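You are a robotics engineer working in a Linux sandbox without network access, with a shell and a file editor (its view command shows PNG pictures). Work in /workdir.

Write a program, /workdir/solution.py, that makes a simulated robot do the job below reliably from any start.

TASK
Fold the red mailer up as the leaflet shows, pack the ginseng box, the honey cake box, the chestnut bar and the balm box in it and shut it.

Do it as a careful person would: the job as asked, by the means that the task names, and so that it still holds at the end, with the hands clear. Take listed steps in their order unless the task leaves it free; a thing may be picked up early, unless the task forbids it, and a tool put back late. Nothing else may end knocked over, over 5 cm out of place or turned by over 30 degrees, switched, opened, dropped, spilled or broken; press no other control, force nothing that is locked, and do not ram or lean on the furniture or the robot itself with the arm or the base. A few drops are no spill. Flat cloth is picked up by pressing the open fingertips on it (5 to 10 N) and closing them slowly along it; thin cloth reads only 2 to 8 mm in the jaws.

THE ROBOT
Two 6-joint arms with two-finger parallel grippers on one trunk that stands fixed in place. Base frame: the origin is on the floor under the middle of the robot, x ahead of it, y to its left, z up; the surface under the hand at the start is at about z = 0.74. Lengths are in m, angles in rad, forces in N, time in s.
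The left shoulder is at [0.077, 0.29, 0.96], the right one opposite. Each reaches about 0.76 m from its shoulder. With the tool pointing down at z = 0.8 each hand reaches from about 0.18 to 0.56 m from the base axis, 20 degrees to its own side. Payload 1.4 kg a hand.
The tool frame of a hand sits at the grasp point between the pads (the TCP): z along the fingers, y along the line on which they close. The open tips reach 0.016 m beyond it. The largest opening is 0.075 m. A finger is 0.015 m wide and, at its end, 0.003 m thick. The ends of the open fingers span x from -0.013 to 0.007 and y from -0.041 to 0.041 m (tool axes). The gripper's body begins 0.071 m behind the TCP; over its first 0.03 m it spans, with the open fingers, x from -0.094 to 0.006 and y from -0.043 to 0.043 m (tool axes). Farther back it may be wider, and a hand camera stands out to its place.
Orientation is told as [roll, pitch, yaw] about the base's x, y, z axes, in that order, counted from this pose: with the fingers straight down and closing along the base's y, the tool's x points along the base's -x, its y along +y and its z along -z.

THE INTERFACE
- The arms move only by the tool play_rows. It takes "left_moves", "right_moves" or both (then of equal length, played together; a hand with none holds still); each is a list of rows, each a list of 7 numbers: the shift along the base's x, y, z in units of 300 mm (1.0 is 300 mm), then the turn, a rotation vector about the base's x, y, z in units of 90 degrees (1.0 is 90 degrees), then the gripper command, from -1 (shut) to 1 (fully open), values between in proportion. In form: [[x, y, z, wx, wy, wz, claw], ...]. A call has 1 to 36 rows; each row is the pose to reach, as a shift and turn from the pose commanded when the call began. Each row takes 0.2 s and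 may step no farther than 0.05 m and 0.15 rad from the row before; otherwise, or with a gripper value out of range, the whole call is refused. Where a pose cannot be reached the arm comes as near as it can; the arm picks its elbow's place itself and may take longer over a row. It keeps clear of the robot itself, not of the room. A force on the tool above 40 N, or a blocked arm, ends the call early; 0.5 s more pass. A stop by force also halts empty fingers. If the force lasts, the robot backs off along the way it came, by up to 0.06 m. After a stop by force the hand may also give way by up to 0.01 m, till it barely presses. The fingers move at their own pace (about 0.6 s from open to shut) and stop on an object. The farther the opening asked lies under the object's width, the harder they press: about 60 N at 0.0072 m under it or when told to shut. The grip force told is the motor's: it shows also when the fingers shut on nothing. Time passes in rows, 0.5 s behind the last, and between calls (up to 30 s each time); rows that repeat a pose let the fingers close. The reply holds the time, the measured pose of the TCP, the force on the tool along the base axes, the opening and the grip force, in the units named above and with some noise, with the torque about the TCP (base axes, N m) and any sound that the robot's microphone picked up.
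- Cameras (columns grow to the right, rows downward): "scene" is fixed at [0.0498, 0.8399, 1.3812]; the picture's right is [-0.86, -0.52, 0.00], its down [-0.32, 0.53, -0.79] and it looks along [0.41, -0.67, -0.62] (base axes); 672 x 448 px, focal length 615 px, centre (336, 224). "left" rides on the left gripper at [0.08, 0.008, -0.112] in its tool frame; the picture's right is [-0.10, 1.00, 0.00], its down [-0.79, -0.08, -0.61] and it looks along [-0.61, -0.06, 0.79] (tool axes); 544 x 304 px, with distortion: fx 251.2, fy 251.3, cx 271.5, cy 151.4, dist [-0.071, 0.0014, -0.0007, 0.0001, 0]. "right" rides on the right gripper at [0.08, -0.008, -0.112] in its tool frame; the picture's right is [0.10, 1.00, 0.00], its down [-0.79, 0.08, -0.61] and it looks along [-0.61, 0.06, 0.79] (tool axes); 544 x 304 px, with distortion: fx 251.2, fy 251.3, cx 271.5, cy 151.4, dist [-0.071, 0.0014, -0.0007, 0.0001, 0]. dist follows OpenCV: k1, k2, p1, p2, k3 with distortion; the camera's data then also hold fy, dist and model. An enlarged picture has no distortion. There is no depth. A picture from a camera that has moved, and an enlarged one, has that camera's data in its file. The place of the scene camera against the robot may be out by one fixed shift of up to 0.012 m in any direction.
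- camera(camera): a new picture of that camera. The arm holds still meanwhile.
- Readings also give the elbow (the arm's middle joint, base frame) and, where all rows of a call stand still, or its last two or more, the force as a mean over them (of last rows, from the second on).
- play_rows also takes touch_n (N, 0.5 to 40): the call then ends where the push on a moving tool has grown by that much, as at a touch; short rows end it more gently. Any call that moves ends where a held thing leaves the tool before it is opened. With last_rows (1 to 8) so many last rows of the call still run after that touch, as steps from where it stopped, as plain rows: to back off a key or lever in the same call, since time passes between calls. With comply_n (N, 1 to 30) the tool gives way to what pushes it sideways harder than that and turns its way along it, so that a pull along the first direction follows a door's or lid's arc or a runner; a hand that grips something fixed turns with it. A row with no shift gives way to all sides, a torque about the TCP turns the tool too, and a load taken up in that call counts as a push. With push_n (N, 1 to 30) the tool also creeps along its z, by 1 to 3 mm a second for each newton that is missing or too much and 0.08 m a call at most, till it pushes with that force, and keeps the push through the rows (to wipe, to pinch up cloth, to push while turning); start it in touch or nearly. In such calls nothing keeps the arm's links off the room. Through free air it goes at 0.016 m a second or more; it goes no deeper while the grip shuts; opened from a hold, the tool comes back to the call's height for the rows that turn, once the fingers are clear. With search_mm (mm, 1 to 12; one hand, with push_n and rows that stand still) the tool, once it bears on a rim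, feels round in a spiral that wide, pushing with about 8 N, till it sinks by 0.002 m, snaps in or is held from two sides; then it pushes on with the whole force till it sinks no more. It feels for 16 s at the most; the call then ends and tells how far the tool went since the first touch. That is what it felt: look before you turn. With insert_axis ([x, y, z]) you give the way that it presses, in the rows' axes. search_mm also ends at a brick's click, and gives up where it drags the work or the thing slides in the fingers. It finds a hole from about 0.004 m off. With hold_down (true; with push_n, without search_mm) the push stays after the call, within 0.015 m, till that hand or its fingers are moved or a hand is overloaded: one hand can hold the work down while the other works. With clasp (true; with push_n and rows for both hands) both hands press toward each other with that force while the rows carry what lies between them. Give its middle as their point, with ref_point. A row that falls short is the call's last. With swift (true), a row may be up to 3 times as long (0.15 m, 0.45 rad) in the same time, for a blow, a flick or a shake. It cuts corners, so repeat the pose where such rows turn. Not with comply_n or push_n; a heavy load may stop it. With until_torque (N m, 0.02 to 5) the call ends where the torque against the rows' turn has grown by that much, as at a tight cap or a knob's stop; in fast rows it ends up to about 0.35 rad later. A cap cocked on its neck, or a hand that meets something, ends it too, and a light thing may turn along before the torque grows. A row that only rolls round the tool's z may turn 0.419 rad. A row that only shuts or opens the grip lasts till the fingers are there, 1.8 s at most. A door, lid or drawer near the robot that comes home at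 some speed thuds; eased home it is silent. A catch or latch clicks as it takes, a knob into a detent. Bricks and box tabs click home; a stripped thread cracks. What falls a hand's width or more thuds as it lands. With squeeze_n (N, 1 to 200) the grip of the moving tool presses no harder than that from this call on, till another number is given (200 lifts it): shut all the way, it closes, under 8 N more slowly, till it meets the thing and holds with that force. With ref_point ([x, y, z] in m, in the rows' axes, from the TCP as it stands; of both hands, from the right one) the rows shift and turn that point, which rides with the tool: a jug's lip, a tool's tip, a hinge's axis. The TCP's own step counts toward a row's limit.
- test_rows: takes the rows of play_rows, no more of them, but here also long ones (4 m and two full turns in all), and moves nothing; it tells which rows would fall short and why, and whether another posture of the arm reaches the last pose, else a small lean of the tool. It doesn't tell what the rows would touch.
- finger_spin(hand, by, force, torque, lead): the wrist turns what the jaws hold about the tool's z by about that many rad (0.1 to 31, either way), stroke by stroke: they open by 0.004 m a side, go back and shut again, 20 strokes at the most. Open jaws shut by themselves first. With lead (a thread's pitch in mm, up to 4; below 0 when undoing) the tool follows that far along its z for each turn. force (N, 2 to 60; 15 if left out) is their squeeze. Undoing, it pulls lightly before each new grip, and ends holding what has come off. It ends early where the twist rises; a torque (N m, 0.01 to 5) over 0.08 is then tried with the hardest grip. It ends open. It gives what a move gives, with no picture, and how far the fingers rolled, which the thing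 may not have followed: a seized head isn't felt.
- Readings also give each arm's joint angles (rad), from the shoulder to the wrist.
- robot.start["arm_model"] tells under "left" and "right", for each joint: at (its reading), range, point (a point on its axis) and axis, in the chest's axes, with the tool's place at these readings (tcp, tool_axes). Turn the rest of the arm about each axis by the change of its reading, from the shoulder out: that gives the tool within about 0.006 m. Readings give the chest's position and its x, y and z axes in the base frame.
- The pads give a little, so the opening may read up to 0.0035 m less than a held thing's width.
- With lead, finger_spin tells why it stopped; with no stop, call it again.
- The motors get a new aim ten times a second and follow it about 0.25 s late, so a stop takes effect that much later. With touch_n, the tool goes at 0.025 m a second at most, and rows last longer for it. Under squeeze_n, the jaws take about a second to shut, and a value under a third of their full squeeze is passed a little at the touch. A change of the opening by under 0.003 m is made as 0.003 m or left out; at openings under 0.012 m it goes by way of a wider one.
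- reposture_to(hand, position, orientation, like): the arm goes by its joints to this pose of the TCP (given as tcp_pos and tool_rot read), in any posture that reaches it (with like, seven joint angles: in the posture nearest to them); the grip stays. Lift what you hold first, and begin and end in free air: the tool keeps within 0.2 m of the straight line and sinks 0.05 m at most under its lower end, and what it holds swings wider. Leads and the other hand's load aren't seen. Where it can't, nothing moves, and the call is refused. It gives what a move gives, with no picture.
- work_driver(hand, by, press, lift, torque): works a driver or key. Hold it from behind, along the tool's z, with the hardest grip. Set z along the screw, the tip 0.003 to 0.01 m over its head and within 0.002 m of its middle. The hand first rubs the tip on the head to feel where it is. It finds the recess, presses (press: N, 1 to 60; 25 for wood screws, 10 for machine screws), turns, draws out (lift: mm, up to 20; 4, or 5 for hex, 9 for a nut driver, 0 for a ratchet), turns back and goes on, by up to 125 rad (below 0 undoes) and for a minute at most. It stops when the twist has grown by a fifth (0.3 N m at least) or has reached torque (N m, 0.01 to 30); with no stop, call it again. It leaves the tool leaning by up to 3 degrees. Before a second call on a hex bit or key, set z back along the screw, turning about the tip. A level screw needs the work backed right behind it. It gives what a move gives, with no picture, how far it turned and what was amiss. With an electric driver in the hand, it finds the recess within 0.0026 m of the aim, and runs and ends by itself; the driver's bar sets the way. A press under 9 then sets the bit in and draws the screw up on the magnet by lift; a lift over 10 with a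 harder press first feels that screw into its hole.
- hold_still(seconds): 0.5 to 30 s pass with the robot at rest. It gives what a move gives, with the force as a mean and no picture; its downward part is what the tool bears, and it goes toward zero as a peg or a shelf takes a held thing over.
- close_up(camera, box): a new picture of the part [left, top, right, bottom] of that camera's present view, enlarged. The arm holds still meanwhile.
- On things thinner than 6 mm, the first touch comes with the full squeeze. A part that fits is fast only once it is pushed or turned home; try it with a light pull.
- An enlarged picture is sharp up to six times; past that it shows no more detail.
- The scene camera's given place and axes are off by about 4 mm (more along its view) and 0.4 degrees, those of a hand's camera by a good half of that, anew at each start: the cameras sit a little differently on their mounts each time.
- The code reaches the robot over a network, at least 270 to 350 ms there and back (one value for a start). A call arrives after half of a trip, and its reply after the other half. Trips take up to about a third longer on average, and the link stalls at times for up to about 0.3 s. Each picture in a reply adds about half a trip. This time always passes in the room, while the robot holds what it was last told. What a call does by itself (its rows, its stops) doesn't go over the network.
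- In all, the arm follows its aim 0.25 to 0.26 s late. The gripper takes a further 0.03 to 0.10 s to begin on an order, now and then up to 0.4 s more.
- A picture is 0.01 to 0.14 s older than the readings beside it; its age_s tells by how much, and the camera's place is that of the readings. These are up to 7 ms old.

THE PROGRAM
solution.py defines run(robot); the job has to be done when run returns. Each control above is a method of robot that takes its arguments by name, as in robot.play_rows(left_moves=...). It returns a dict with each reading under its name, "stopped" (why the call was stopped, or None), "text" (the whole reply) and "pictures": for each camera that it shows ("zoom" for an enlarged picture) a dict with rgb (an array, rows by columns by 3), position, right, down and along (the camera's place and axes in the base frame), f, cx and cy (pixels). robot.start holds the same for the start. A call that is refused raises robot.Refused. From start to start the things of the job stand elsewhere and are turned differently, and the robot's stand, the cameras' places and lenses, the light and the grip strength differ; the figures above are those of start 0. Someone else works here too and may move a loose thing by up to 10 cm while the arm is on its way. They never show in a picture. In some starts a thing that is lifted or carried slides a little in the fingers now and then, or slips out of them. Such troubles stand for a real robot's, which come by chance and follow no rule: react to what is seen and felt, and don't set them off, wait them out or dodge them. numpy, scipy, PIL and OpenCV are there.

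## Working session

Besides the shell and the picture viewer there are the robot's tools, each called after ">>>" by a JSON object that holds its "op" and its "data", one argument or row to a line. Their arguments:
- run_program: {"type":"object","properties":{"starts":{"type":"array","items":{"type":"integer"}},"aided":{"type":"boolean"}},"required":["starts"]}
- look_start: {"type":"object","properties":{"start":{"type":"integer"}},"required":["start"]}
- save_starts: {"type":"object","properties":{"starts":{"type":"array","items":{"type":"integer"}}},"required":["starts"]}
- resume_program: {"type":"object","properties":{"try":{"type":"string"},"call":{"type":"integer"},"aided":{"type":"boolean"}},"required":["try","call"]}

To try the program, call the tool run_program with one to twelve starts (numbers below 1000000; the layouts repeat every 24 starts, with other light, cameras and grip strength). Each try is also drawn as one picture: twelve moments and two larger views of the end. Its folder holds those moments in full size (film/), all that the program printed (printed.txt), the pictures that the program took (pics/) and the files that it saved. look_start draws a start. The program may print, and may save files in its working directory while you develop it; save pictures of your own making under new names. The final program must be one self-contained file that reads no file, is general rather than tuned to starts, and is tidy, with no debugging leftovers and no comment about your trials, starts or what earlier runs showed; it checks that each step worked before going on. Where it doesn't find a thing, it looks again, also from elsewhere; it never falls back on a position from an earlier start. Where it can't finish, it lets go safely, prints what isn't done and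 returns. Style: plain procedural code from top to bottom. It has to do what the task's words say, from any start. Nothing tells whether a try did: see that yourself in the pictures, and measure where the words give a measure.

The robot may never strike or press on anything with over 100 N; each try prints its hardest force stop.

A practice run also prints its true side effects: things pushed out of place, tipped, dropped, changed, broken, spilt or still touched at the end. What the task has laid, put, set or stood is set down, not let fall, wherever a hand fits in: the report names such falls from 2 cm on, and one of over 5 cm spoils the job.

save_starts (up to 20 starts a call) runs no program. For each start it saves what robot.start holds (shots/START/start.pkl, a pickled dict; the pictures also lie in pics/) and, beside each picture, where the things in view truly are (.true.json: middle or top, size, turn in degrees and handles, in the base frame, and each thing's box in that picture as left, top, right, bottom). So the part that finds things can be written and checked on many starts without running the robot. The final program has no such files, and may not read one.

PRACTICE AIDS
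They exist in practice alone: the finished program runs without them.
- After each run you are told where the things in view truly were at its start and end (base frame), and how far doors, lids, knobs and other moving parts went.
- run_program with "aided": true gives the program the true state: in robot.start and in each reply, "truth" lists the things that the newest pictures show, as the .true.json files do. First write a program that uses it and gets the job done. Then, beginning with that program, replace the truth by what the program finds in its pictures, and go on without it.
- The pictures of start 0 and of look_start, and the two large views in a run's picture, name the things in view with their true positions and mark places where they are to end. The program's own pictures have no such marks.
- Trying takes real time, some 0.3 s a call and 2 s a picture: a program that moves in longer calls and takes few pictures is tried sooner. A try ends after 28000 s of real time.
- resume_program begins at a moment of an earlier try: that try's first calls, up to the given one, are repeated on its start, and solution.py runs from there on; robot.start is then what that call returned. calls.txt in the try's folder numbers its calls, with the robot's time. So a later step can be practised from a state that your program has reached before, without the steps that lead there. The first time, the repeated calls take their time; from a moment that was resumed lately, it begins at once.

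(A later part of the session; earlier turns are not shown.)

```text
truly, at the start (base frame, m): red mailer middle [0.389, 0.006, 0.741], turned -77.0 degrees; ginseng box middle [0.296, 0.407, 0.749], turned 102.0 degrees; red mailer inside top [0.393, 0.007, 0.743], turned -77.0 degrees; honey cake box middle [0.452, 0.342, 0.749], turned 100.0 degrees; chestnut bar middle [0.638, -0.144, 0.748], turned 173.0 degrees; balm box middle [0.618, -0.306, 0.749], turned 162.0 degrees; green lead middle [0.397, -0.575, 0.743]; red mailer left front ear middle [0.264, 0.114, 0.741], turned to -0.0 degrees (shut 90.0, open 0.0); red mailer left wall top middle [0.349, 0.176, 0.741], turned to 0.0 degrees (shut 90.0, open 0.0); red mailer left inner wall middle [0.341, 0.209, 0.741], turned to 0.0 degrees (shut 90.0, open 0.0); red mailer left outer wall middle [0.357, 0.142, 0.741], turned to 0.0 degrees (shut 90.0, open 0.0); red lead middle [0.292, -0.667, 0.743]; red plug middle [0.398, -0.641, 0.746], turned -90.0 degrees; green plug middle [0.503, -0.549, 0.746], turned -90.0 degrees; red mailer left back ear middle [0.452, 0.159, 0.741], turned to 0.0 degrees (shut 90.0, open 0.0); red mailer front wall middle [0.294, -0.017, 0.741], turned to 0.0 degrees (shut 90.0, open 0.0)
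truly, at the end (base frame, m): red mailer middle [0.25, 0.001, 0.741], turned -102.0 degrees; ginseng box middle [0.26, 0.07, 0.752], turned -12.0 degrees; red mailer inside top [0.253, 0.0, 0.743], turned -102.0 degrees; honey cake box middle [0.261, 0.017, 0.752], turned 166.0 degrees; chestnut bar middle [0.248, -0.074, 0.751], turned 169.0 degrees; balm box middle [0.256, -0.03, 0.752], turned 166.0 degrees; red mailer right lid wing middle [0.26, -0.1, 0.866], turned to 91.4 degrees (shut 90.0, open 0.0); red mailer left lid wing middle [0.305, 0.101, 0.866], turned to 58.9 degrees (shut 90.0, open 0.0); red mailer left wall top middle [0.271, 0.104, 0.804], turned to 94.9 degrees (shut 90.0, open 0.0); red mailer right wall top middle [0.228, -0.102, 0.805], turned to 89.1 degrees (shut 90.0, open 0.0); red mailer left outer wall middle [0.272, 0.107, 0.773], turned to 89.6 degrees (shut 90.0, open 0.0); red mailer right outer wall middle [0.227, -0.105, 0.773], turned to 89.6 degrees (shut 90.0, open 0.0); red mailer right inner wall middle [0.229, -0.098, 0.774], turned to 90.3 degrees (shut 90.0, open 0.0); green lead middle [0.397, -0.575, 0.743]; red mailer tuck flap middle [0.263, -0.002, 0.931], turned to 80.3 degrees (shut 90.0, open 0.0); red mailer lid middle [0.303, -0.01, 0.868], turned to 10.3 degrees (shut 90.0, open 0.0)
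truly, parts that move: red mailer left front ear turns from 90 (shut) to 0 (open) degrees: -0 at the start, -10 to 152 on the way, 89.6 at the end; red mailer left wall top turns from 90 (shut) to 0 (open) degrees: 0 at the start, -0.2 to 99.4 on the way, 94.9 at the end; red mailer left inner wall turns from 90 (shut) to 0 (open) degrees: 0 at the start, 0 to 109.8 on the way, 84.8 at the end; red mailer left outer wall turns from 90 (shut) to 0 (open) degrees: 0 at the start, -0.1 to 90.4 on the way, 89.6 at the end; red mailer left back ear turns from 90 (shut) to 0 (open) degrees: 0 at the start, -27.2 to 150.4 on the way, 89.6 at the end; red mailer front wall turns from 90 (shut) to 0 (open) degrees: 0 at the start, 0 to 139.7 on the way, 90.4 at the end; red mailer right front ear turns from 90 (shut) to 0 (open) degrees: -0 at the start, -10 to 154.5 on the way, 89.6 at the end; red mailer right outer wall turns from 90 (shut) to 0 (open) degrees: 0 at the start, 0 to 90.4 on the way, 89.6 at the end

start 7: the program ran to its end; ended at 1157 s after 524 calls; force stops 0; side effects: none; picture: runs/056_start7/film.png
truly, at the start (base frame, m): red mailer middle [0.368, 0.07, 0.741], turned -109.0 degrees; ginseng box middle [0.333, 0.462, 0.749], turned 101.0 degrees; red mailer inside top [0.372, 0.068, 0.743], turned -109.0 degrees; honey cake box middle [0.482, 0.386, 0.749], turned -125.0 degrees; chestnut bar middle [0.478, -0.203, 0.748], turned -138.0 degrees; balm box middle [0.652, -0.196, 0.749], turned -88.0 degrees; red mailer left front ear middle [0.32, 0.229, 0.741], turned to -0.0 degrees (shut 90.0, open 0.0); red mailer left outer wall middle [0.414, 0.202, 0.741], turned to 0.0 degrees (shut 90.0, open 0.0); red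 mailer left wall top middle [0.425, 0.235, 0.741], turned to 0.0 degrees (shut 90.0, open 0.0); red mailer right front ear middle [0.233, -0.027, 0.741], turned to -0.0 degrees (shut 90.0, open 0.0); red mailer left inner wall middle [0.436, 0.268, 0.741], turned to 0.0 degrees (shut 90.0, open 0.0); red mailer front wall middle [0.276, 0.101, 0.741], turned to 0.0 degrees (shut 90.0, open 0.0); red mailer right outer wall middle [0.323, -0.063, 0.741], turned to 0.0 degrees (shut 90.0, open 0.0); red mailer right wall top middle [0.312, -0.096, 0.741], turned to 0.0 degrees (shut 90.0, open 0.0); red mailer right inner wall middle [0.301, -0.128, 0.741], turned to 0.0 degrees (shut 90.0, open 0.0); red mailer left back ear middle [0.503, 0.166, 0.741], turned to 0.0 degrees (shut 90.0, open 0.0)
truly, at the end (base frame, m): green lead middle [0.397, -0.525, 0.743]; red mailer left wall top middle [0.391, 0.123, 0.805], turned to 89.6 degrees (shut 90.0, open 0.0); red mailer right wall top middle [0.375, -0.087, 0.805], turned to 90.3 degrees (shut 90.0, open 0.0); red mailer left outer wall middle [0.391, 0.127, 0.773], turned to 89.6 degrees (shut 90.0, open 0.0); red mailer left inner wall middle [0.39, 0.119, 0.774], turned to 89.8 degrees (shut 90.0, open 0.0); red mailer left lid wing middle [0.39, 0.114, 0.779], turned to 92.3 degrees (shut 90.0, open 0.0); red mailer right outer wall middle [0.375, -0.09, 0.773], turned to 89.6 degrees (shut 90.0, open 0.0); green plug middle [0.503, -0.499, 0.746], turned -90.0 degrees; red mailer right inner wall middle [0.375, -0.083, 0.773], turned to 89.1 degrees (shut 90.0, open 0.0); red mailer right lid wing middle [0.376, -0.077, 0.779], turned to 93.6 degrees (shut 90.0, open 0.0); red plug middle [0.398, -0.591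, 0.746], turned -90.0 degrees; red lead middle [0.292, -0.617, 0.743]; green plug middle [0.503, -0.551, 0.746], turned -90.0 degrees; red plug middle [0.398, -0.643, 0.746], turned -90.0 degrees; red mailer lid middle [0.384, 0.018, 0.802], turned to 91.4 degrees (shut 90.0, open 0.0); red mailer front wall middle [0.316, 0.023, 0.773], turned to 89.4 degrees (shut 90.0, open 0.0)
truly, parts that move: red mailer left front ear turns from 90 (shut) to 0 (open) degrees: -0 at the start, -6.5 to 152 on the way, 89.6 at the end; red mailer left outer wall turns from 90 (shut) to 0 (open) degrees: 0 at the start, -0.1 to 90.4 on the way, 89.6 at the end; red mailer left wall top turns from 90 (shut) to 0 (open) degrees: 0 at the start, -0.2 to 98.9 on the way, 89.6 at the end; red mailer right front ear turns from 90 (shut) to 0 (open) degrees: -0 at the start, -6.5 to 153.1 on the way, 89.6 at the end; red mailer left inner wall turns from 90 (shut) to 0 (open) degrees: 0 at the start, 0 to 103.2 on the way, 89.8 at the end; red mailer front wall turns from 90 (shut) to 0 (open) degrees: 0 at the start, 0 to 138 on the way, 89.4 at the end; red mailer right outer wall turns from 90 (shut) to 0 (open) degrees: 0 at the start, 0 to 90.4 on the way, 89.6 at the end; red mailer right wall top turns from 90 (shut) to 0 (open) degrees: 0 at the start, 0 to 90.8 on the way, 90.3 at the end

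start 8: the program ran to its end; ended at 1099 s after 503 calls; force stops 0; side effects: none; picture: runs/056_start8/film.png
truly, at the start (base frame, m): red mailer middle [0.316, 0.038, 0.741], turned -99.0 degrees; ginseng box middle [0.409, 0.498, 0.749], turned 3.0 degrees; red mailer inside top [0.32, 0.037, 0.743], turned -99.0 degrees; honey cake box middle [0.459, 0.327, 0.749], turned 115.0 degrees; chestnut bar middle [0.42, -0.255, 0.748], turned -152.0 degrees; balm box middle [0.544, -0.379, 0.749], turned 41.0 degrees; red mailer right outer wall middle [0.295, -0.101, 0.741], turned to 0.0 degrees (shut 90.0, open 0.0); red mailer right wall top middle [0.29, -0.135, 0.741], turned to 0.0 degrees (shut 90.0, open 0.0); red mailer right back ear middle [0.391, -0.11, 0.741], turned to 0.0 degrees (shut 90.0, open 0.0); red mailer right inner wall middle [0.284, -0.169, 0.741], turned to 0.0 degrees (shut 90.0, open 0.0); red mailer right front ear middle [0.2, -0.081, 0.741], turned to -0.0 degrees (shut 90.0, open 0.0); red mailer back wall middle [0.413, 0.023, 0.741], turned to -0.0 degrees (shut 90.0, open 0.0); red mailer right lid wing middle [0.492, -0.111, 0.741], turned to 0.0 degrees (shut 90.0, open 0.0); red mailer front wall middle [0.219, 0.053, 0.741], turned to 0.0 degrees (shut 90.0, open 0.0); red mailer lid middle [0.508, 0.008, 0.741], turned to -0.0 degrees (shut 90.0, open 0.0); red mailer left outer wall middle [0.337, 0.176, 0.741], turned to 0.0 degrees (shut 90.0, open 0.0)
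truly, at the end (base frame, m): red mailer left wall top middle [0.386, 0.116, 0.805], turned to 88.9 degrees (shut 90.0, open 0.0); red mailer right wall top middle [0.371, -0.094, 0.805], turned to 89.8 degrees (shut 90.0, open 0.0); green lead middle [0.347, -0.575, 0.743]; red mailer left outer wall middle [0.387, 0.119, 0.773], turned to 89.6 degrees (shut 90.0, open 0.0); red mailer left inner wall middle [0.386, 0.112, 0.774], turned to 90.4 degrees (shut 90.0, open 0.0); red mailer left lid wing middle [0.386, 0.106, 0.779], turned to 92.9 degrees (shut 90.0, open 0.0); red mailer right outer wall middle [0.371, -0.097, 0.773], turned to 89.6 degrees (shut 90.0, open 0.0); green plug middle [0.453, -0.549, 0.746], turned -90.0 degrees; red mailer right inner wall middle [0.371, -0.09, 0.773], turned to 89.5 degrees (shut 90.0, open 0.0); red mailer right lid wing middle [0.372, -0.085, 0.779], turned to 91.8 degrees (shut 90.0, open 0.0); mailer leaflet middle [0.632, 0.425, 0.873], turned -90.0 degrees; red plug middle [0.348, -0.641, 0.746], turned -90.0 degrees; green plug middle [0.453, -0.601, 0.746], turned -90.0 degrees; red lead middle [0.242, -0.667, 0.743]; red mailer lid middle [0.38, 0.011, 0.802], turned to 91.5 degrees (shut 90.0, open 0.0); red mailer front wall middle [0.312, 0.016, 0.773], turned to 89.4 degrees (shut 90.0, open 0.0)
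truly, parts that move: red mailer right outer wall turns from 90 (shut) to 0 (open) degrees: 0 at the start, 0 to 90.4 on the way, 89.6 at the end; red mailer right wall top turns from 90 (shut) to 0 (open) degrees: 0 at the start, 0 to 99.4 on the way, 89.8 at the end; red mailer right back ear turns from 90 (shut) to 0 (open) degrees: 0 at the start, -20.6 to 150.5 on the way, 89.6 at the end; red mailer right inner wall turns from 90 (shut) to 0 (open) degrees: 0 at the start, 0 to 101.8 on the way, 89.5 at the end; red mailer right front ear turns from 90 (shut) to 0 (open) degrees: -0 at the start, -8.8 to 152.2 on the way, 89.6 at the end; red mailer back wall turns from 90 (shut) to 0 (open) degrees: -0 at the start, -0 to 91.2 on the way, 90.5 at the end; red mailer right lid wing turns from 90 (shut) to 0 (open) degrees: 0 at the start, -10.7 to 154.5 on the way, 91.8 at the end; red mailer front wall turns from 90 (shut) to 0 (open) degrees: 0 at the start, 0 to 139.1 on the way, 89.4 at the end

start 10: the program ran to its end; ended at 1374 s after 599 calls; force stops 1, the hardest at 57 N; side effects: none; picture: runs/056_start10/film.png
truly, at the start (base frame, m): red mailer middle [0.379, -0.14, 0.741], turned -61.0 degrees; ginseng box middle [0.344, 0.227, 0.749], turned 100.0 degrees; red mailer inside top [0.382, -0.138, 0.743], turned -61.0 degrees; honey cake box middle [0.451, 0.382, 0.749], turned -119.0 degrees; chestnut bar middle [0.463, -0.451, 0.748], turned -48.0 degrees; balm box middle [0.256, -0.371, 0.749], turned 132.0 degrees; red mailer left inner wall middle [0.278, 0.044, 0.741], turned to 0.0 degrees (shut 90.0, open 0.0); red mailer left wall top middle [0.294, 0.014, 0.741], turned to 0.0 degrees (shut 90.0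, open 0.0); red mailer left back ear middle [0.398, 0.025, 0.741], turned to 0.0 degrees (shut 90.0, open 0.0); red mailer left outer wall middle [0.311, -0.017, 0.741], turned to 0.0 degrees (shut 90.0, open 0.0); red mailer left front ear middle [0.229, -0.068, 0.741], turned to -0.0 degrees (shut 90.0, open 0.0); red mailer left lid wing middle [0.492, 0.061, 0.741], turned to 0.0 degrees (shut 90.0, open 0.0); red mailer front wall middle [0.293, -0.187, 0.741], turned to 0.0 degrees (shut 90.0, open 0.0); red mailer right front ear middle [0.359, -0.304, 0.741], turned to -0.0 degrees (shut 90.0, open 0.0); red mailer back wall middle [0.465, -0.092, 0.741], turned to -0.0 degrees (shut 90.0, open 0.0); red mailer right outer wall middle [0.447, -0.262, 0.741], turned to 0.0 degrees (shut 90.0, open 0.0)
truly, at the end (base frame, m): red mailer left wall top middle [0.387, 0.114, 0.805], turned to 88.0 degrees (shut 90.0, open 0.0); red mailer right wall top middle [0.369, -0.096, 0.805], turned to 88.9 degrees (shut 90.0, open 0.0); red mailer left outer wall middle [0.387, 0.117, 0.773], turned to 89.6 degrees (shut 90.0, open 0.0); red mailer left inner wall middle [0.387, 0.11, 0.774], turned to 91.4 degrees (shut 90.0, open 0.0); red mailer left lid wing middle [0.386, 0.104, 0.779], turned to 94.2 degrees (shut 90.0, open 0.0); red mailer right outer wall middle [0.368, -0.099, 0.773], turned to 89.6 degrees (shut 90.0, open 0.0); red mailer right inner wall middle [0.369, -0.092, 0.774], turned to 90.5 degrees (shut 90.0, open 0.0); red mailer right lid wing middle [0.37, -0.086, 0.779], turned to 93.5 degrees (shut 90.0, open 0.0); mailer leaflet middle [0.631, 0.318, 0.873], turned -91.0 degrees; red mailer lid middle [0.379, 0.009, 0.802], turned to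 91.3 degrees (shut 90.0, open 0.0); green lead middle [0.347, -0.675, 0.743]; red mailer front wall middle [0.311, 0.015, 0.773], turned to 89.4 degrees (shut 90.0, open 0.0); red mailer tuck flap middle [0.314, 0.014, 0.772], turned to 88.3 degrees (shut 90.0, open 0.0); green plug middle [0.453, -0.649, 0.746], turned -90.0 degrees; red mailer back wall middle [0.444, 0.003, 0.773], turned to 90.8 degrees (shut 90.0, open 0.0); green plug middle [0.453, -0.701, 0.746], turned -90.0 degrees
truly, parts that move: red mailer left inner wall turns from 90 (shut) to 0 (open) degrees: 0 at the start, 0 to 110.1 on the way, 91.4 at the end; red mailer left wall top turns from 90 (shut) to 0 (open) degrees: 0 at the start, -0.2 to 99.3 on the way, 88 at the end; red mailer left back ear turns from 90 (shut) to 0 (open) degrees: 0 at the start, -26.1 to 149.5 on the way, 89.6 at the end; red mailer left outer wall turns from 90 (shut) to 0 (open) degrees: 0 at the start, -0.1 to 90.4 on the way, 89.6 at the end; red mailer left front ear turns from 90 (shut) to 0 (open) degrees: -0 at the start, -3 to 91.3 on the way, 89.6 at the end; red mailer left lid wing turns from 90 (shut) to 0 (open) degrees: 0 at the start, 0 to 158.2 on the way, 94.2 at the end; red mailer front wall turns from 90 (shut) to 0 (open) degrees: 0 at the start, -0.3 to 136 on the way, 89.4 at the end; red mailer right front ear turns from 90 (shut) to 0 (open) degrees: -0 at the start, -3 to 152.4 on the way, 89.6 at the end

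start 12: the program ran to its end; ended at 1412 s after 622 calls; force stops 10, the hardest at 46 N; side effects: none; picture: runs/056_start12/film.png
truly, at the start (base frame, m): red mailer middle [0.324, -0.07, 0.741], turned -90.0 degrees; ginseng box middle [0.244, 0.278, 0.749], turned 104.0 degrees; red mailer inside top [0.328, -0.07, 0.743], turned -90.0 degrees; honey cake box middle [0.438, 0.292, 0.749], turned -36.0 degrees; chestnut bar middle [0.364, -0.455, 0.748], turned 127.0 degrees; balm box middle [0.479, -0.441, 0.749], turned -108.0 degrees; red mailer right outer wall middle [0.323, -0.21, 0.741], turned to 0.0 degrees (shut 90.0, open 0.0); red mailer right wall top middle [0.323, -0.245, 0.741], turned to 0.0 degrees (shut 90.0, open 0.0); red mailer left front ear middle [0.229, 0.066, 0.741], turned to -0.0 degrees (shut 90.0, open 0.0); red mailer left outer wall middle [0.325, 0.07, 0.741], turned to 0.0 degrees (shut 90.0, open 0.0); red mailer right inner wall middle [0.323, -0.279, 0.741], turned to 0.0 degrees (shut 90.0, open 0.0); red mailer right back ear middle [0.42, -0.206, 0.741], turned to 0.0 degrees (shut 90.0, open 0.0); red mailer left wall top middle [0.326, 0.105, 0.741], turned to 0.0 degrees (shut 90.0, open 0.0); red mailer front wall middle [0.226, -0.069, 0.741], turned to 0.0 degrees (shut 90.0, open 0.0); red mailer right front ear middle [0.226, -0.204, 0.741], turned to -0.0 degrees (shut 90.0, open 0.0); red mailer left inner wall middle [0.326, 0.139, 0.741], turned to 0.0 degrees (shut 90.0, open 0.0)
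truly, at the end (base frame, m): red mailer middle [0.264, -0.009, 0.742], turned -102.0 degrees; ginseng box middle [0.278, 0.061, 0.752], turned -11.0 degrees; red mailer inside top [0.268, -0.01, 0.743], turned -102.0 degrees; honey cake box middle [0.277, 0.009, 0.752], turned -12.0 degrees; chestnut bar middle [0.259, -0.081, 0.751], turned 169.0 degrees; balm box middle [0.269, -0.036, 0.752], turned -12.0 degrees; red mailer right lid wing middle [0.278, -0.109, 0.867], turned to 94.4 degrees (shut 90.0, open 0.0); red mailer left lid wing middle [0.323, 0.09, 0.867], turned to 60.6 degrees (shut 90.0, open 0.0); red mailer right wall top middle [0.242, -0.112, 0.805], turned to 89.8 degrees (shut 90.0, open 0.0); red mailer left wall top middle [0.286, 0.094, 0.804], turned to 94.9 degrees (shut 90.0, open 0.0); red mailer right outer wall middle [0.242, -0.115, 0.773], turned to 89.6 degrees (shut 90.0, open 0.0); red mailer right inner wall middle [0.243, -0.108, 0.773], turned to 89.5 degrees (shut 90.0, open 0.0); red mailer left outer wall middle [0.286, 0.097, 0.773], turned to 89.6 degrees (shut 90.0, open 0.0); red mailer tuck flap middle [0.283, -0.013, 0.934], turned to 77.6 degrees (shut 90.0, open 0.0); red mailer lid middle [0.321, -0.021, 0.869], turned to 9.8 degrees (shut 90.0, open 0.0); green lead middle [0.347, -0.625, 0.743]
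truly, parts that move: red mailer right outer wall turns from 90 (shut) to 0 (open) degrees: 0 at the start, 0 to 90.4 on the way, 89.6 at the end; red mailer right wall top turns from 90 (shut) to 0 (open) degrees: 0 at the start, 0 to 99.4 on the way, 89.8 at the end; red mailer left front ear turns from 90 (shut) to 0 (open) degrees: -0 at the start, -5.8 to 152.1 on the way, 89.6 at the end; red mailer left outer wall turns from 90 (shut) to 0 (open) degrees: 0 at the start, -0.1 to 90.4 on the way, 89.6 at the end; red mailer right inner wall turns from 90 (shut) to 0 (open) degrees: 0 at the start, 0 to 106.5 on the way, 89.5 at the end; red mailer right back ear turns from 90 (shut) to 0 (open) degrees: 0 at the start, -19.4 to 152.6 on the way, 89.6 at the end; red mailer left wall top turns from 90 (shut) to 0 (open) degrees: 0 at the start, -0.2 to 99.3 on the way, 94.9 at the end; red mailer front wall turns from 90 (shut) to 0 (open) degrees: 0 at the start, -0.1 to 137.6 on the way, 90.4 at the end

start 14: the program ran to its end; ended at 851 s after 399 calls; force stops 9, the hardest at 63 N; side effects: none; picture: runs/056_start14/film.png
truly, at the start (base frame, m): red mailer middle [0.371, -0.005, 0.741], turned -87.0 degrees; ginseng box middle [0.35, 0.323, 0.749], turned 115.0 degrees; red mailer inside top [0.374, -0.004, 0.743], turned -87.0 degrees; honey cake box middle [0.474, 0.348, 0.749], turned -3.0 degrees; chestnut bar middle [0.419, -0.356, 0.748], turned -17.0 degrees; balm box middle [0.591, -0.282, 0.749], turned -93.0 degrees; red mailer right front ear middle [0.281, -0.144, 0.741], turned to -0.0 degrees (shut 90.0, open 0.0); red mailer left front ear middle [0.267, 0.125, 0.741], turned to -0.0 degrees (shut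 90.0, open 0.0); red mailer left outer wall middle [0.363, 0.135, 0.741], turned to 0.0 degrees (shut 90.0, open 0.0); red mailer right outer wall middle [0.378, -0.144, 0.741], turned to 0.0 degrees (shut 90.0, open 0.0); red mailer left wall top middle [0.361, 0.17, 0.741], turned to 0.0 degrees (shut 90.0, open 0.0); red mailer right wall top middle [0.38, -0.179, 0.741], turned to 0.0 degrees (shut 90.0, open 0.0); red mailer left inner wall middle [0.359, 0.204, 0.741], turned to 0.0 degrees (shut 90.0, open 0.0); red mailer right inner wall middle [0.382, -0.214, 0.741], turned to 0.0 degrees (shut 90.0, open 0.0); red mailer front wall middle [0.273, -0.01, 0.741], turned to 0.0 degrees (shut 90.0, open 0.0); red mailer left back ear middle [0.46, 0.135, 0.741], turned to 0.0 degrees (shut 90.0, open 0.0)
truly, at the end (base frame, m): red mailer middle [0.382, -0.005, 0.741], turned -88.0 degrees; ginseng box middle [0.345, 0.347, 0.749], turned 129.0 degrees; red mailer inside top [0.386, -0.005, 0.743], turned -88.0 degrees; honey cake box middle [0.474, 0.348, 0.749], turned -3.0 degrees; chestnut bar middle [0.419, -0.356, 0.748], turned -17.0 degrees; balm box middle [0.59, -0.318, 0.749], turned -124.0 degrees; red mailer right wall top middle [0.388, -0.152, 0.794], turned to 54.3 degrees (shut 90.0, open 0.0); red mailer left lid wing middle [0.448, 0.118, 0.871], turned to 1.2 degrees (shut 90.0, open 0.0); red mailer right lid wing middle [0.458, -0.123, 0.871], turned to -1.2 degrees (shut 90.0, open 0.0); red mailer right inner wall middle [0.387, -0.12, 0.804], turned to 62.2 degrees (shut 90.0, open 0.0); red mailer right outer wall middle [0.387, -0.133, 0.766], turned to 51.4 degrees (shut 90.0, open 0.0); red mailer left wall top middle [0.378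, 0.1, 0.805], turned to 88.7 degrees (shut 90.0, open 0.0); red mailer right front ear middle [0.35, -0.112, 0.772], turned to 89.0 degrees (shut 90.0, open 0.0); red mailer left outer wall middle [0.378, 0.103, 0.773], turned to 89.6 degrees (shut 90.0, open 0.0); red mailer left inner wall middle [0.378, 0.096, 0.774], turned to 90.7 degrees (shut 90.0, open 0.0); red mailer right back ear middle [0.424, -0.109, 0.773], turned to 88.9 degrees (shut 90.0, open 0.0)
truly, parts that move: red mailer right front ear turns from 90 (shut) to 0 (open) degrees: -0 at the start, -2.7 to 152.3 on the way, 89 at the end; red mailer left front ear turns from 90 (shut) to 0 (open) degrees: -0 at the start, -2.7 to 152.8 on the way, 89.6 at the end; red mailer left outer wall turns from 90 (shut) to 0 (open) degrees: 0 at the start, -0.1 to 90.4 on the way, 89.6 at the end; red mailer right outer wall turns from 90 (shut) to 0 (open) degrees: 0 at the start, 0 to 90.4 on the way, 51.4 at the end; red mailer left wall top turns from 90 (shut) to 0 (open) degrees: 0 at the start, -0.1 to 99.3 on the way, 88.7 at the end; red mailer right wall top turns from 90 (shut) to 0 (open) degrees: 0 at the start, 0 to 99.4 on the way, 54.3 at the end; red mailer left inner wall turns from 90 (shut) to 0 (open) degrees: 0 at the start, 0 to 110 on the way, 90.7 at the end; red mailer right inner wall turns from 90 (shut) to 0 (open) degrees: 0 at the start, 0 to 110.3 on the way, 62.2 at the end

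start 15: the program ran to its end; ended at 1144 s after 545 calls; force stops 12, the hardest at 45 N; side effects: none; picture: runs/056_start15/film.png
truly, at the start (base frame, m): red mailer middle [0.431, -0.093, 0.741], turned -108.0 degrees; ginseng box middle [0.488, 0.276, 0.749], turned 34.0 degrees; red mailer inside top [0.435, -0.094, 0.743], turned -108.0 degrees; honey cake box middle [0.358, 0.439, 0.749], turned 168.0 degrees; chestnut bar middle [0.373, -0.432, 0.748], turned -118.0 degrees; balm box middle [0.53, -0.423, 0.749], turned -53.0 degrees; red mailer right front ear middle [0.298, -0.192, 0.741], turned to -0.0 degrees (shut 90.0, open 0.0); red mailer right outer wall middle [0.388, -0.227, 0.741], turned to 0.0 degrees (shut 90.0, open 0.0); red mailer right wall top middle [0.378, -0.26, 0.741], turned to 0.0 degrees (shut 90.0, open 0.0); red mailer right inner wall middle [0.367, -0.293, 0.741], turned to 0.0 degrees (shut 90.0, open 0.0); red mailer right back ear middle [0.482, -0.251, 0.741], turned to 0.0 degrees (shut 90.0, open 0.0); red mailer front wall middle [0.338, -0.064, 0.741], turned to 0.0 degrees (shut 90.0, open 0.0); red mailer back wall middle [0.524, -0.123, 0.741], turned to -0.0 degrees (shut 90.0, open 0.0); red mailer right lid wing middle [0.581, -0.268, 0.741], turned to 0.0 degrees (shut 90.0, open 0.0); mailer leaflet middle [0.666, 0.339, 0.873], turned -88.0 degrees; red mailer left front ear middle [0.38, 0.065, 0.741], turned to -0.0 degrees (shut 90.0, open 0.0)
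truly, at the end (base frame, m): red mailer middle [0.269, -0.003, 0.742], turned -96.0 degrees; ginseng box middle [0.278, 0.066, 0.752], turned -6.0 degrees; red mailer inside top [0.273, -0.003, 0.743], turned -96.0 degrees; honey cake box middle [0.279, 0.016, 0.752], turned 174.0 degrees; chestnut bar middle [0.271, -0.077, 0.751], turned 175.0 degrees; balm box middle [0.275, -0.031, 0.752], turned -7.0 degrees; red mailer left lid wing middle [0.318, 0.103, 0.867], turned to 55.4 degrees (shut 90.0, open 0.0); red mailer right lid wing middle [0.293, -0.101, 0.867], turned to 93.0 degrees (shut 90.0, open 0.0); red mailer left wall top middle [0.28, 0.102, 0.804], turned to 94.9 degrees (shut 90.0, open 0.0); red mailer right wall top middle [0.259, -0.107, 0.805], turned to 89.2 degrees (shut 90.0, open 0.0); red mailer left outer wall middle [0.28, 0.105, 0.773], turned to 89.6 degrees (shut 90.0, open 0.0); red mailer right outer wall middle [0.258, -0.111, 0.773], turned to 89.6 degrees (shut 90.0, open 0.0); red mailer left inner wall middle [0.279, 0.098, 0.773], turned to 84.4 degrees (shut 90.0, open 0.0); red mailer right inner wall middle [0.259, -0.103, 0.774], turned to 90.1 degrees (shut 90.0, open 0.0); red mailer right front ear middle [0.222, -0.103, 0.772], turned to 89.6 degrees (shut 90.0, open 0.0); red mailer tuck flap middle [0.288, -0.005, 0.932], turned to 81.2 degrees (shut 90.0, open 0.0)
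truly, parts that move: red mailer right front ear turns from 90 (shut) to 0 (open) degrees: -0 at the start, -5.2 to 152.9 on the way, 89.6 at the end; red mailer right outer wall turns from 90 (shut) to 0 (open) degrees: 0 at the start, 0 to 90.4 on the way, 89.6 at the end; red mailer right wall top turns from 90 (shut) to 0 (open) degrees: 0 at the start, 0 to 99.4 on the way, 89.2 at the end; red mailer right inner wall turns from 90 (shut) to 0 (open) degrees: 0 at the start, 0 to 105.9 on the way, 90.1 at the end; red mailer right back ear turns from 90 (shut) to 0 (open) degrees: 0 at the start, -19.1 to 152.2 on the way, 89.6 at the end; red mailer front wall turns from 90 (shut) to 0 (open) degrees: 0 at the start, 0 to 137.4 on the way, 90.1 at the end; red mailer back wall turns from 90 (shut) to 0 (open) degrees: -0 at the start, -0 to 144.4 on the way, 89 at the end; red mailer right lid wing turns from 90 (shut) to 0 (open) degrees: 0 at the start, -10.9 to 156.7 on the way, 93 at the end

start 16: the program ran to its end; ended at 1157 s after 508 calls; force stops 0; side effects: none; picture: runs/056_start16/film.png
truly, at the start (base frame, m): red mailer middle [0.4, -0.083, 0.741], turned -106.0 degrees; ginseng box middle [0.523, 0.196, 0.749], turned 108.0 degrees; red mailer inside top [0.404, -0.084, 0.743], turned -106.0 degrees; honey cake box middle [0.329, 0.297, 0.749], turned -70.0 degrees; chestnut bar middle [0.352, -0.452, 0.748], turned 134.0 degrees; balm box middle [0.618, -0.332, 0.749], turned -4.0 degrees; red mailer left front ear middle [0.343, 0.073, 0.741], turned to -0.0 degrees (shut 90.0, open 0.0); red mailer left outer wall middle [0.438, 0.052, 0.741], turned to 0.0 degrees (shut 90.0, open 0.0); red mailer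 left wall top middle [0.447, 0.086, 0.741], turned to 0.0 degrees (shut 90.0, open 0.0); red mailer left inner wall middle [0.457, 0.119, 0.741], turned to 0.0 degrees (shut 90.0, open 0.0); red mailer front wall middle [0.306, -0.056, 0.741], turned to 0.0 degrees (shut 90.0, open 0.0); red mailer left back ear middle [0.53, 0.021, 0.741], turned to 0.0 degrees (shut 90.0, open 0.0); red mailer back wall middle [0.494, -0.109, 0.741], turned to -0.0 degrees (shut 90.0, open 0.0); green lead middle [0.397, -0.675, 0.743]; red mailer right inner wall middle [0.343, -0.284, 0.741], turned to 0.0 degrees (shut 90.0, open 0.0); red mailer right front ear middle [0.27, -0.186, 0.741], turned to -0.0 degrees (shut 90.0, open 0.0)
truly, at the end (base frame, m): red mailer left wall top middle [0.386, 0.116, 0.805], turned to 89.4 degrees (shut 90.0, open 0.0); red mailer right wall top middle [0.374, -0.095, 0.805], turned to 90.1 degrees (shut 90.0, open 0.0); red mailer left outer wall middle [0.387, 0.119, 0.773], turned to 89.6 degrees (shut 90.0, open 0.0); red mailer left inner wall middle [0.386, 0.112, 0.774], turned to 89.9 degrees (shut 90.0, open 0.0); red mailer left lid wing middle [0.386, 0.106, 0.779], turned to 92.6 degrees (shut 90.0, open 0.0); red mailer right outer wall middle [0.374, -0.098, 0.773], turned to 89.6 degrees (shut 90.0, open 0.0); red mailer right inner wall middle [0.375, -0.091, 0.773], turned to 89.2 degrees (shut 90.0, open 0.0); red mailer right lid wing middle [0.375, -0.085, 0.779], turned to 94.5 degrees (shut 90.0, open 0.0); red mailer lid middle [0.381, 0.01, 0.802], turned to 91.5 degrees (shut 90.0, open 0.0); red mailer front wall middle [0.314, 0.014, 0.773], turned to 89.4 degrees (shut 90.0, open 0.0); red mailer tuck flap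 middle [0.317, 0.014, 0.772], turned to 88.0 degrees (shut 90.0, open 0.0); mailer leaflet middle [0.676, 0.315, 0.873], turned -92.0 degrees; green lead middle [0.397, -0.675, 0.743]; green plug middle [0.503, -0.649, 0.746], turned -90.0 degrees; red mailer back wall middle [0.447, 0.007, 0.773], turned to 90.5 degrees (shut 90.0, open 0.0)
truly, parts that move: red mailer left front ear turns from 90 (shut) to 0 (open) degrees: -0 at the start, -3.7 to 152.2 on the way, 89.6 at the end; red mailer left outer wall turns from 90 (shut) to 0 (open) degrees: 0 at the start, -0.1 to 90.4 on the way, 89.6 at the end; red mailer left wall top turns from 90 (shut) to 0 (open) degrees: 0 at the start, -0.2 to 99.3 on the way, 89.4 at the end; red mailer left inner wall turns from 90 (shut) to 0 (open) degrees: 0 at the start, 0 to 109.2 on the way, 89.9 at the end; red mailer front wall turns from 90 (shut) to 0 (open) degrees: 0 at the start, 0 to 136.5 on the way, 89.4 at the end; red mailer left back ear turns from 90 (shut) to 0 (open) degrees: 0 at the start, -19.8 to 148.1 on the way, 89.6 at the end; red mailer back wall turns from 90 (shut) to 0 (open) degrees: -0 at the start, -0 to 144.6 on the way, 90.5 at the end; red mailer right inner wall turns from 90 (shut) to 0 (open) degrees: 0 at the start, 0 to 103.2 on the way, 89.2 at the end

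start 19: the program ran to its end; ended at 1136 s after 508 calls; force stops 0; side effects: none; picture: runs/056_start19/film.png
truly, at the start (base frame, m): red mailer middle [0.399, 0.034, 0.741], turned -106.0 degrees; ginseng box middle [0.438, 0.355, 0.749], turned 163.0 degrees; red mailer inside top [0.402, 0.033, 0.743], turned -106.0 degrees; honey cake box middle [0.377, 0.483, 0.749], turned 61.0 degrees; chestnut bar middle [0.383, -0.37, 0.748], turned -20.0 degrees; balm box middle [0.575, -0.296, 0.749], turned 93.0 degrees; red mailer left front ear middle [0.342, 0.19, 0.741], turned to -0.0 degrees (shut 90.0, open 0.0); red mailer right wall top middle [0.352, -0.134, 0.741], turned to 0.0 degrees (shut 90.0, open 0.0); red mailer right inner wall middle [0.343, -0.167, 0.741], turned to 0.0 degrees (shut 90.0, open 0.0); red mailer right outer wall middle [0.361, -0.101, 0.741], turned to 0.0 degrees (shut 90.0, open 0.0); red mailer right front ear middle [0.269, -0.07, 0.741], turned to -0.0 degrees (shut 90.0, open 0.0); red mailer left outer wall middle [0.436, 0.169, 0.741], turned to 0.0 degrees (shut 90.0, open 0.0); red mailer left wall top middle [0.445, 0.203, 0.741], turned to 0.0 degrees (shut 90.0, open 0.0); red mailer left inner wall middle [0.455, 0.236, 0.741], turned to 0.0 degrees (shut 90.0, open 0.0); red mailer front wall middle [0.304, 0.06, 0.741], turned to 0.0 degrees (shut 90.0, open 0.0); red mailer right back ear middle [0.456, -0.122, 0.741], turned to 0.0 degrees (shut 90.0, open 0.0)
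truly, at the end (base frame, m): red mailer right wall top middle [0.363, -0.104, 0.804], turned to 90.4 degrees (shut 90.0, open 0.0); red mailer left wall top middle [0.383, 0.106, 0.805], turned to 89.8 degrees (shut 90.0, open 0.0); red mailer right outer wall middle [0.363, -0.107, 0.773], turned to 89.6 degrees (shut 90.0, open 0.0); red mailer left outer wall middle [0.383, 0.109, 0.773], turned to 89.6 degrees (shut 90.0, open 0.0); red mailer right inner wall middle [0.364, -0.1, 0.773], turned to 88.9 degrees (shut 90.0, open 0.0); red mailer left lid wing middle [0.382, 0.098, 0.779], turned to 89.3 degrees (shut 90.0, open 0.0); red mailer left inner wall middle [0.382, 0.102, 0.773], turned to 89.5 degrees (shut 90.0, open 0.0); red mailer right lid wing middle [0.364, -0.093, 0.779], turned to 95.8 degrees (shut 90.0, open 0.0); mailer leaflet middle [0.635, 0.382, 0.873], turned -87.0 degrees; green lead middle [0.397, -0.625, 0.743]; green plug middle [0.503, -0.599, 0.746], turned -90.0 degrees; red mailer lid middle [0.374, 0.001, 0.802], turned to 91.3 degrees (shut 90.0, open 0.0); red mailer front wall middle [0.306, 0.007, 0.773], turned to 89.4 degrees (shut 90.0, open 0.0); red mailer tuck flap middle [0.31, 0.007, 0.772], turned to 88.3 degrees (shut 90.0, open 0.0); red plug middle [0.398, -0.691, 0.746], turned -90.0 degrees; green plug middle [0.503, -0.651, 0.746], turned -90.0 degrees
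truly, parts that move: red mailer left front ear turns from 90 (shut) to 0 (open) degrees: -0 at the start, -8.9 to 151.7 on the way, 89.6 at the end; red mailer right wall top turns from 90 (shut) to 0 (open) degrees: 0 at the start, 0 to 90.9 on the way, 90.4 at the end; red mailer right inner wall turns from 90 (shut) to 0 (open) degrees: 0 at the start, 0 to 109 on the way, 88.9 at the end; red mailer right outer wall turns from 90 (shut) to 0 (open) degrees: 0 at the start, 0 to 90.4 on the way, 89.6 at the end; red mailer right front ear turns from 90 (shut) to 0 (open) degrees: -0 at the start, -8.9 to 153.3 on the way, 89.6 at the end; red mailer left outer wall turns from 90 (shut) to 0 (open) degrees: 0 at the start, -0.1 to 90.4 on the way, 89.6 at the end; red mailer left wall top turns from 90 (shut) to 0 (open) degrees: 0 at the start, -0.2 to 99.4 on the way, 89.8 at the end; red mailer left inner wall turns from 90 (shut) to 0 (open) degrees: 0 at the start, 0 to 110.7 on the way, 89.5 at the end
```

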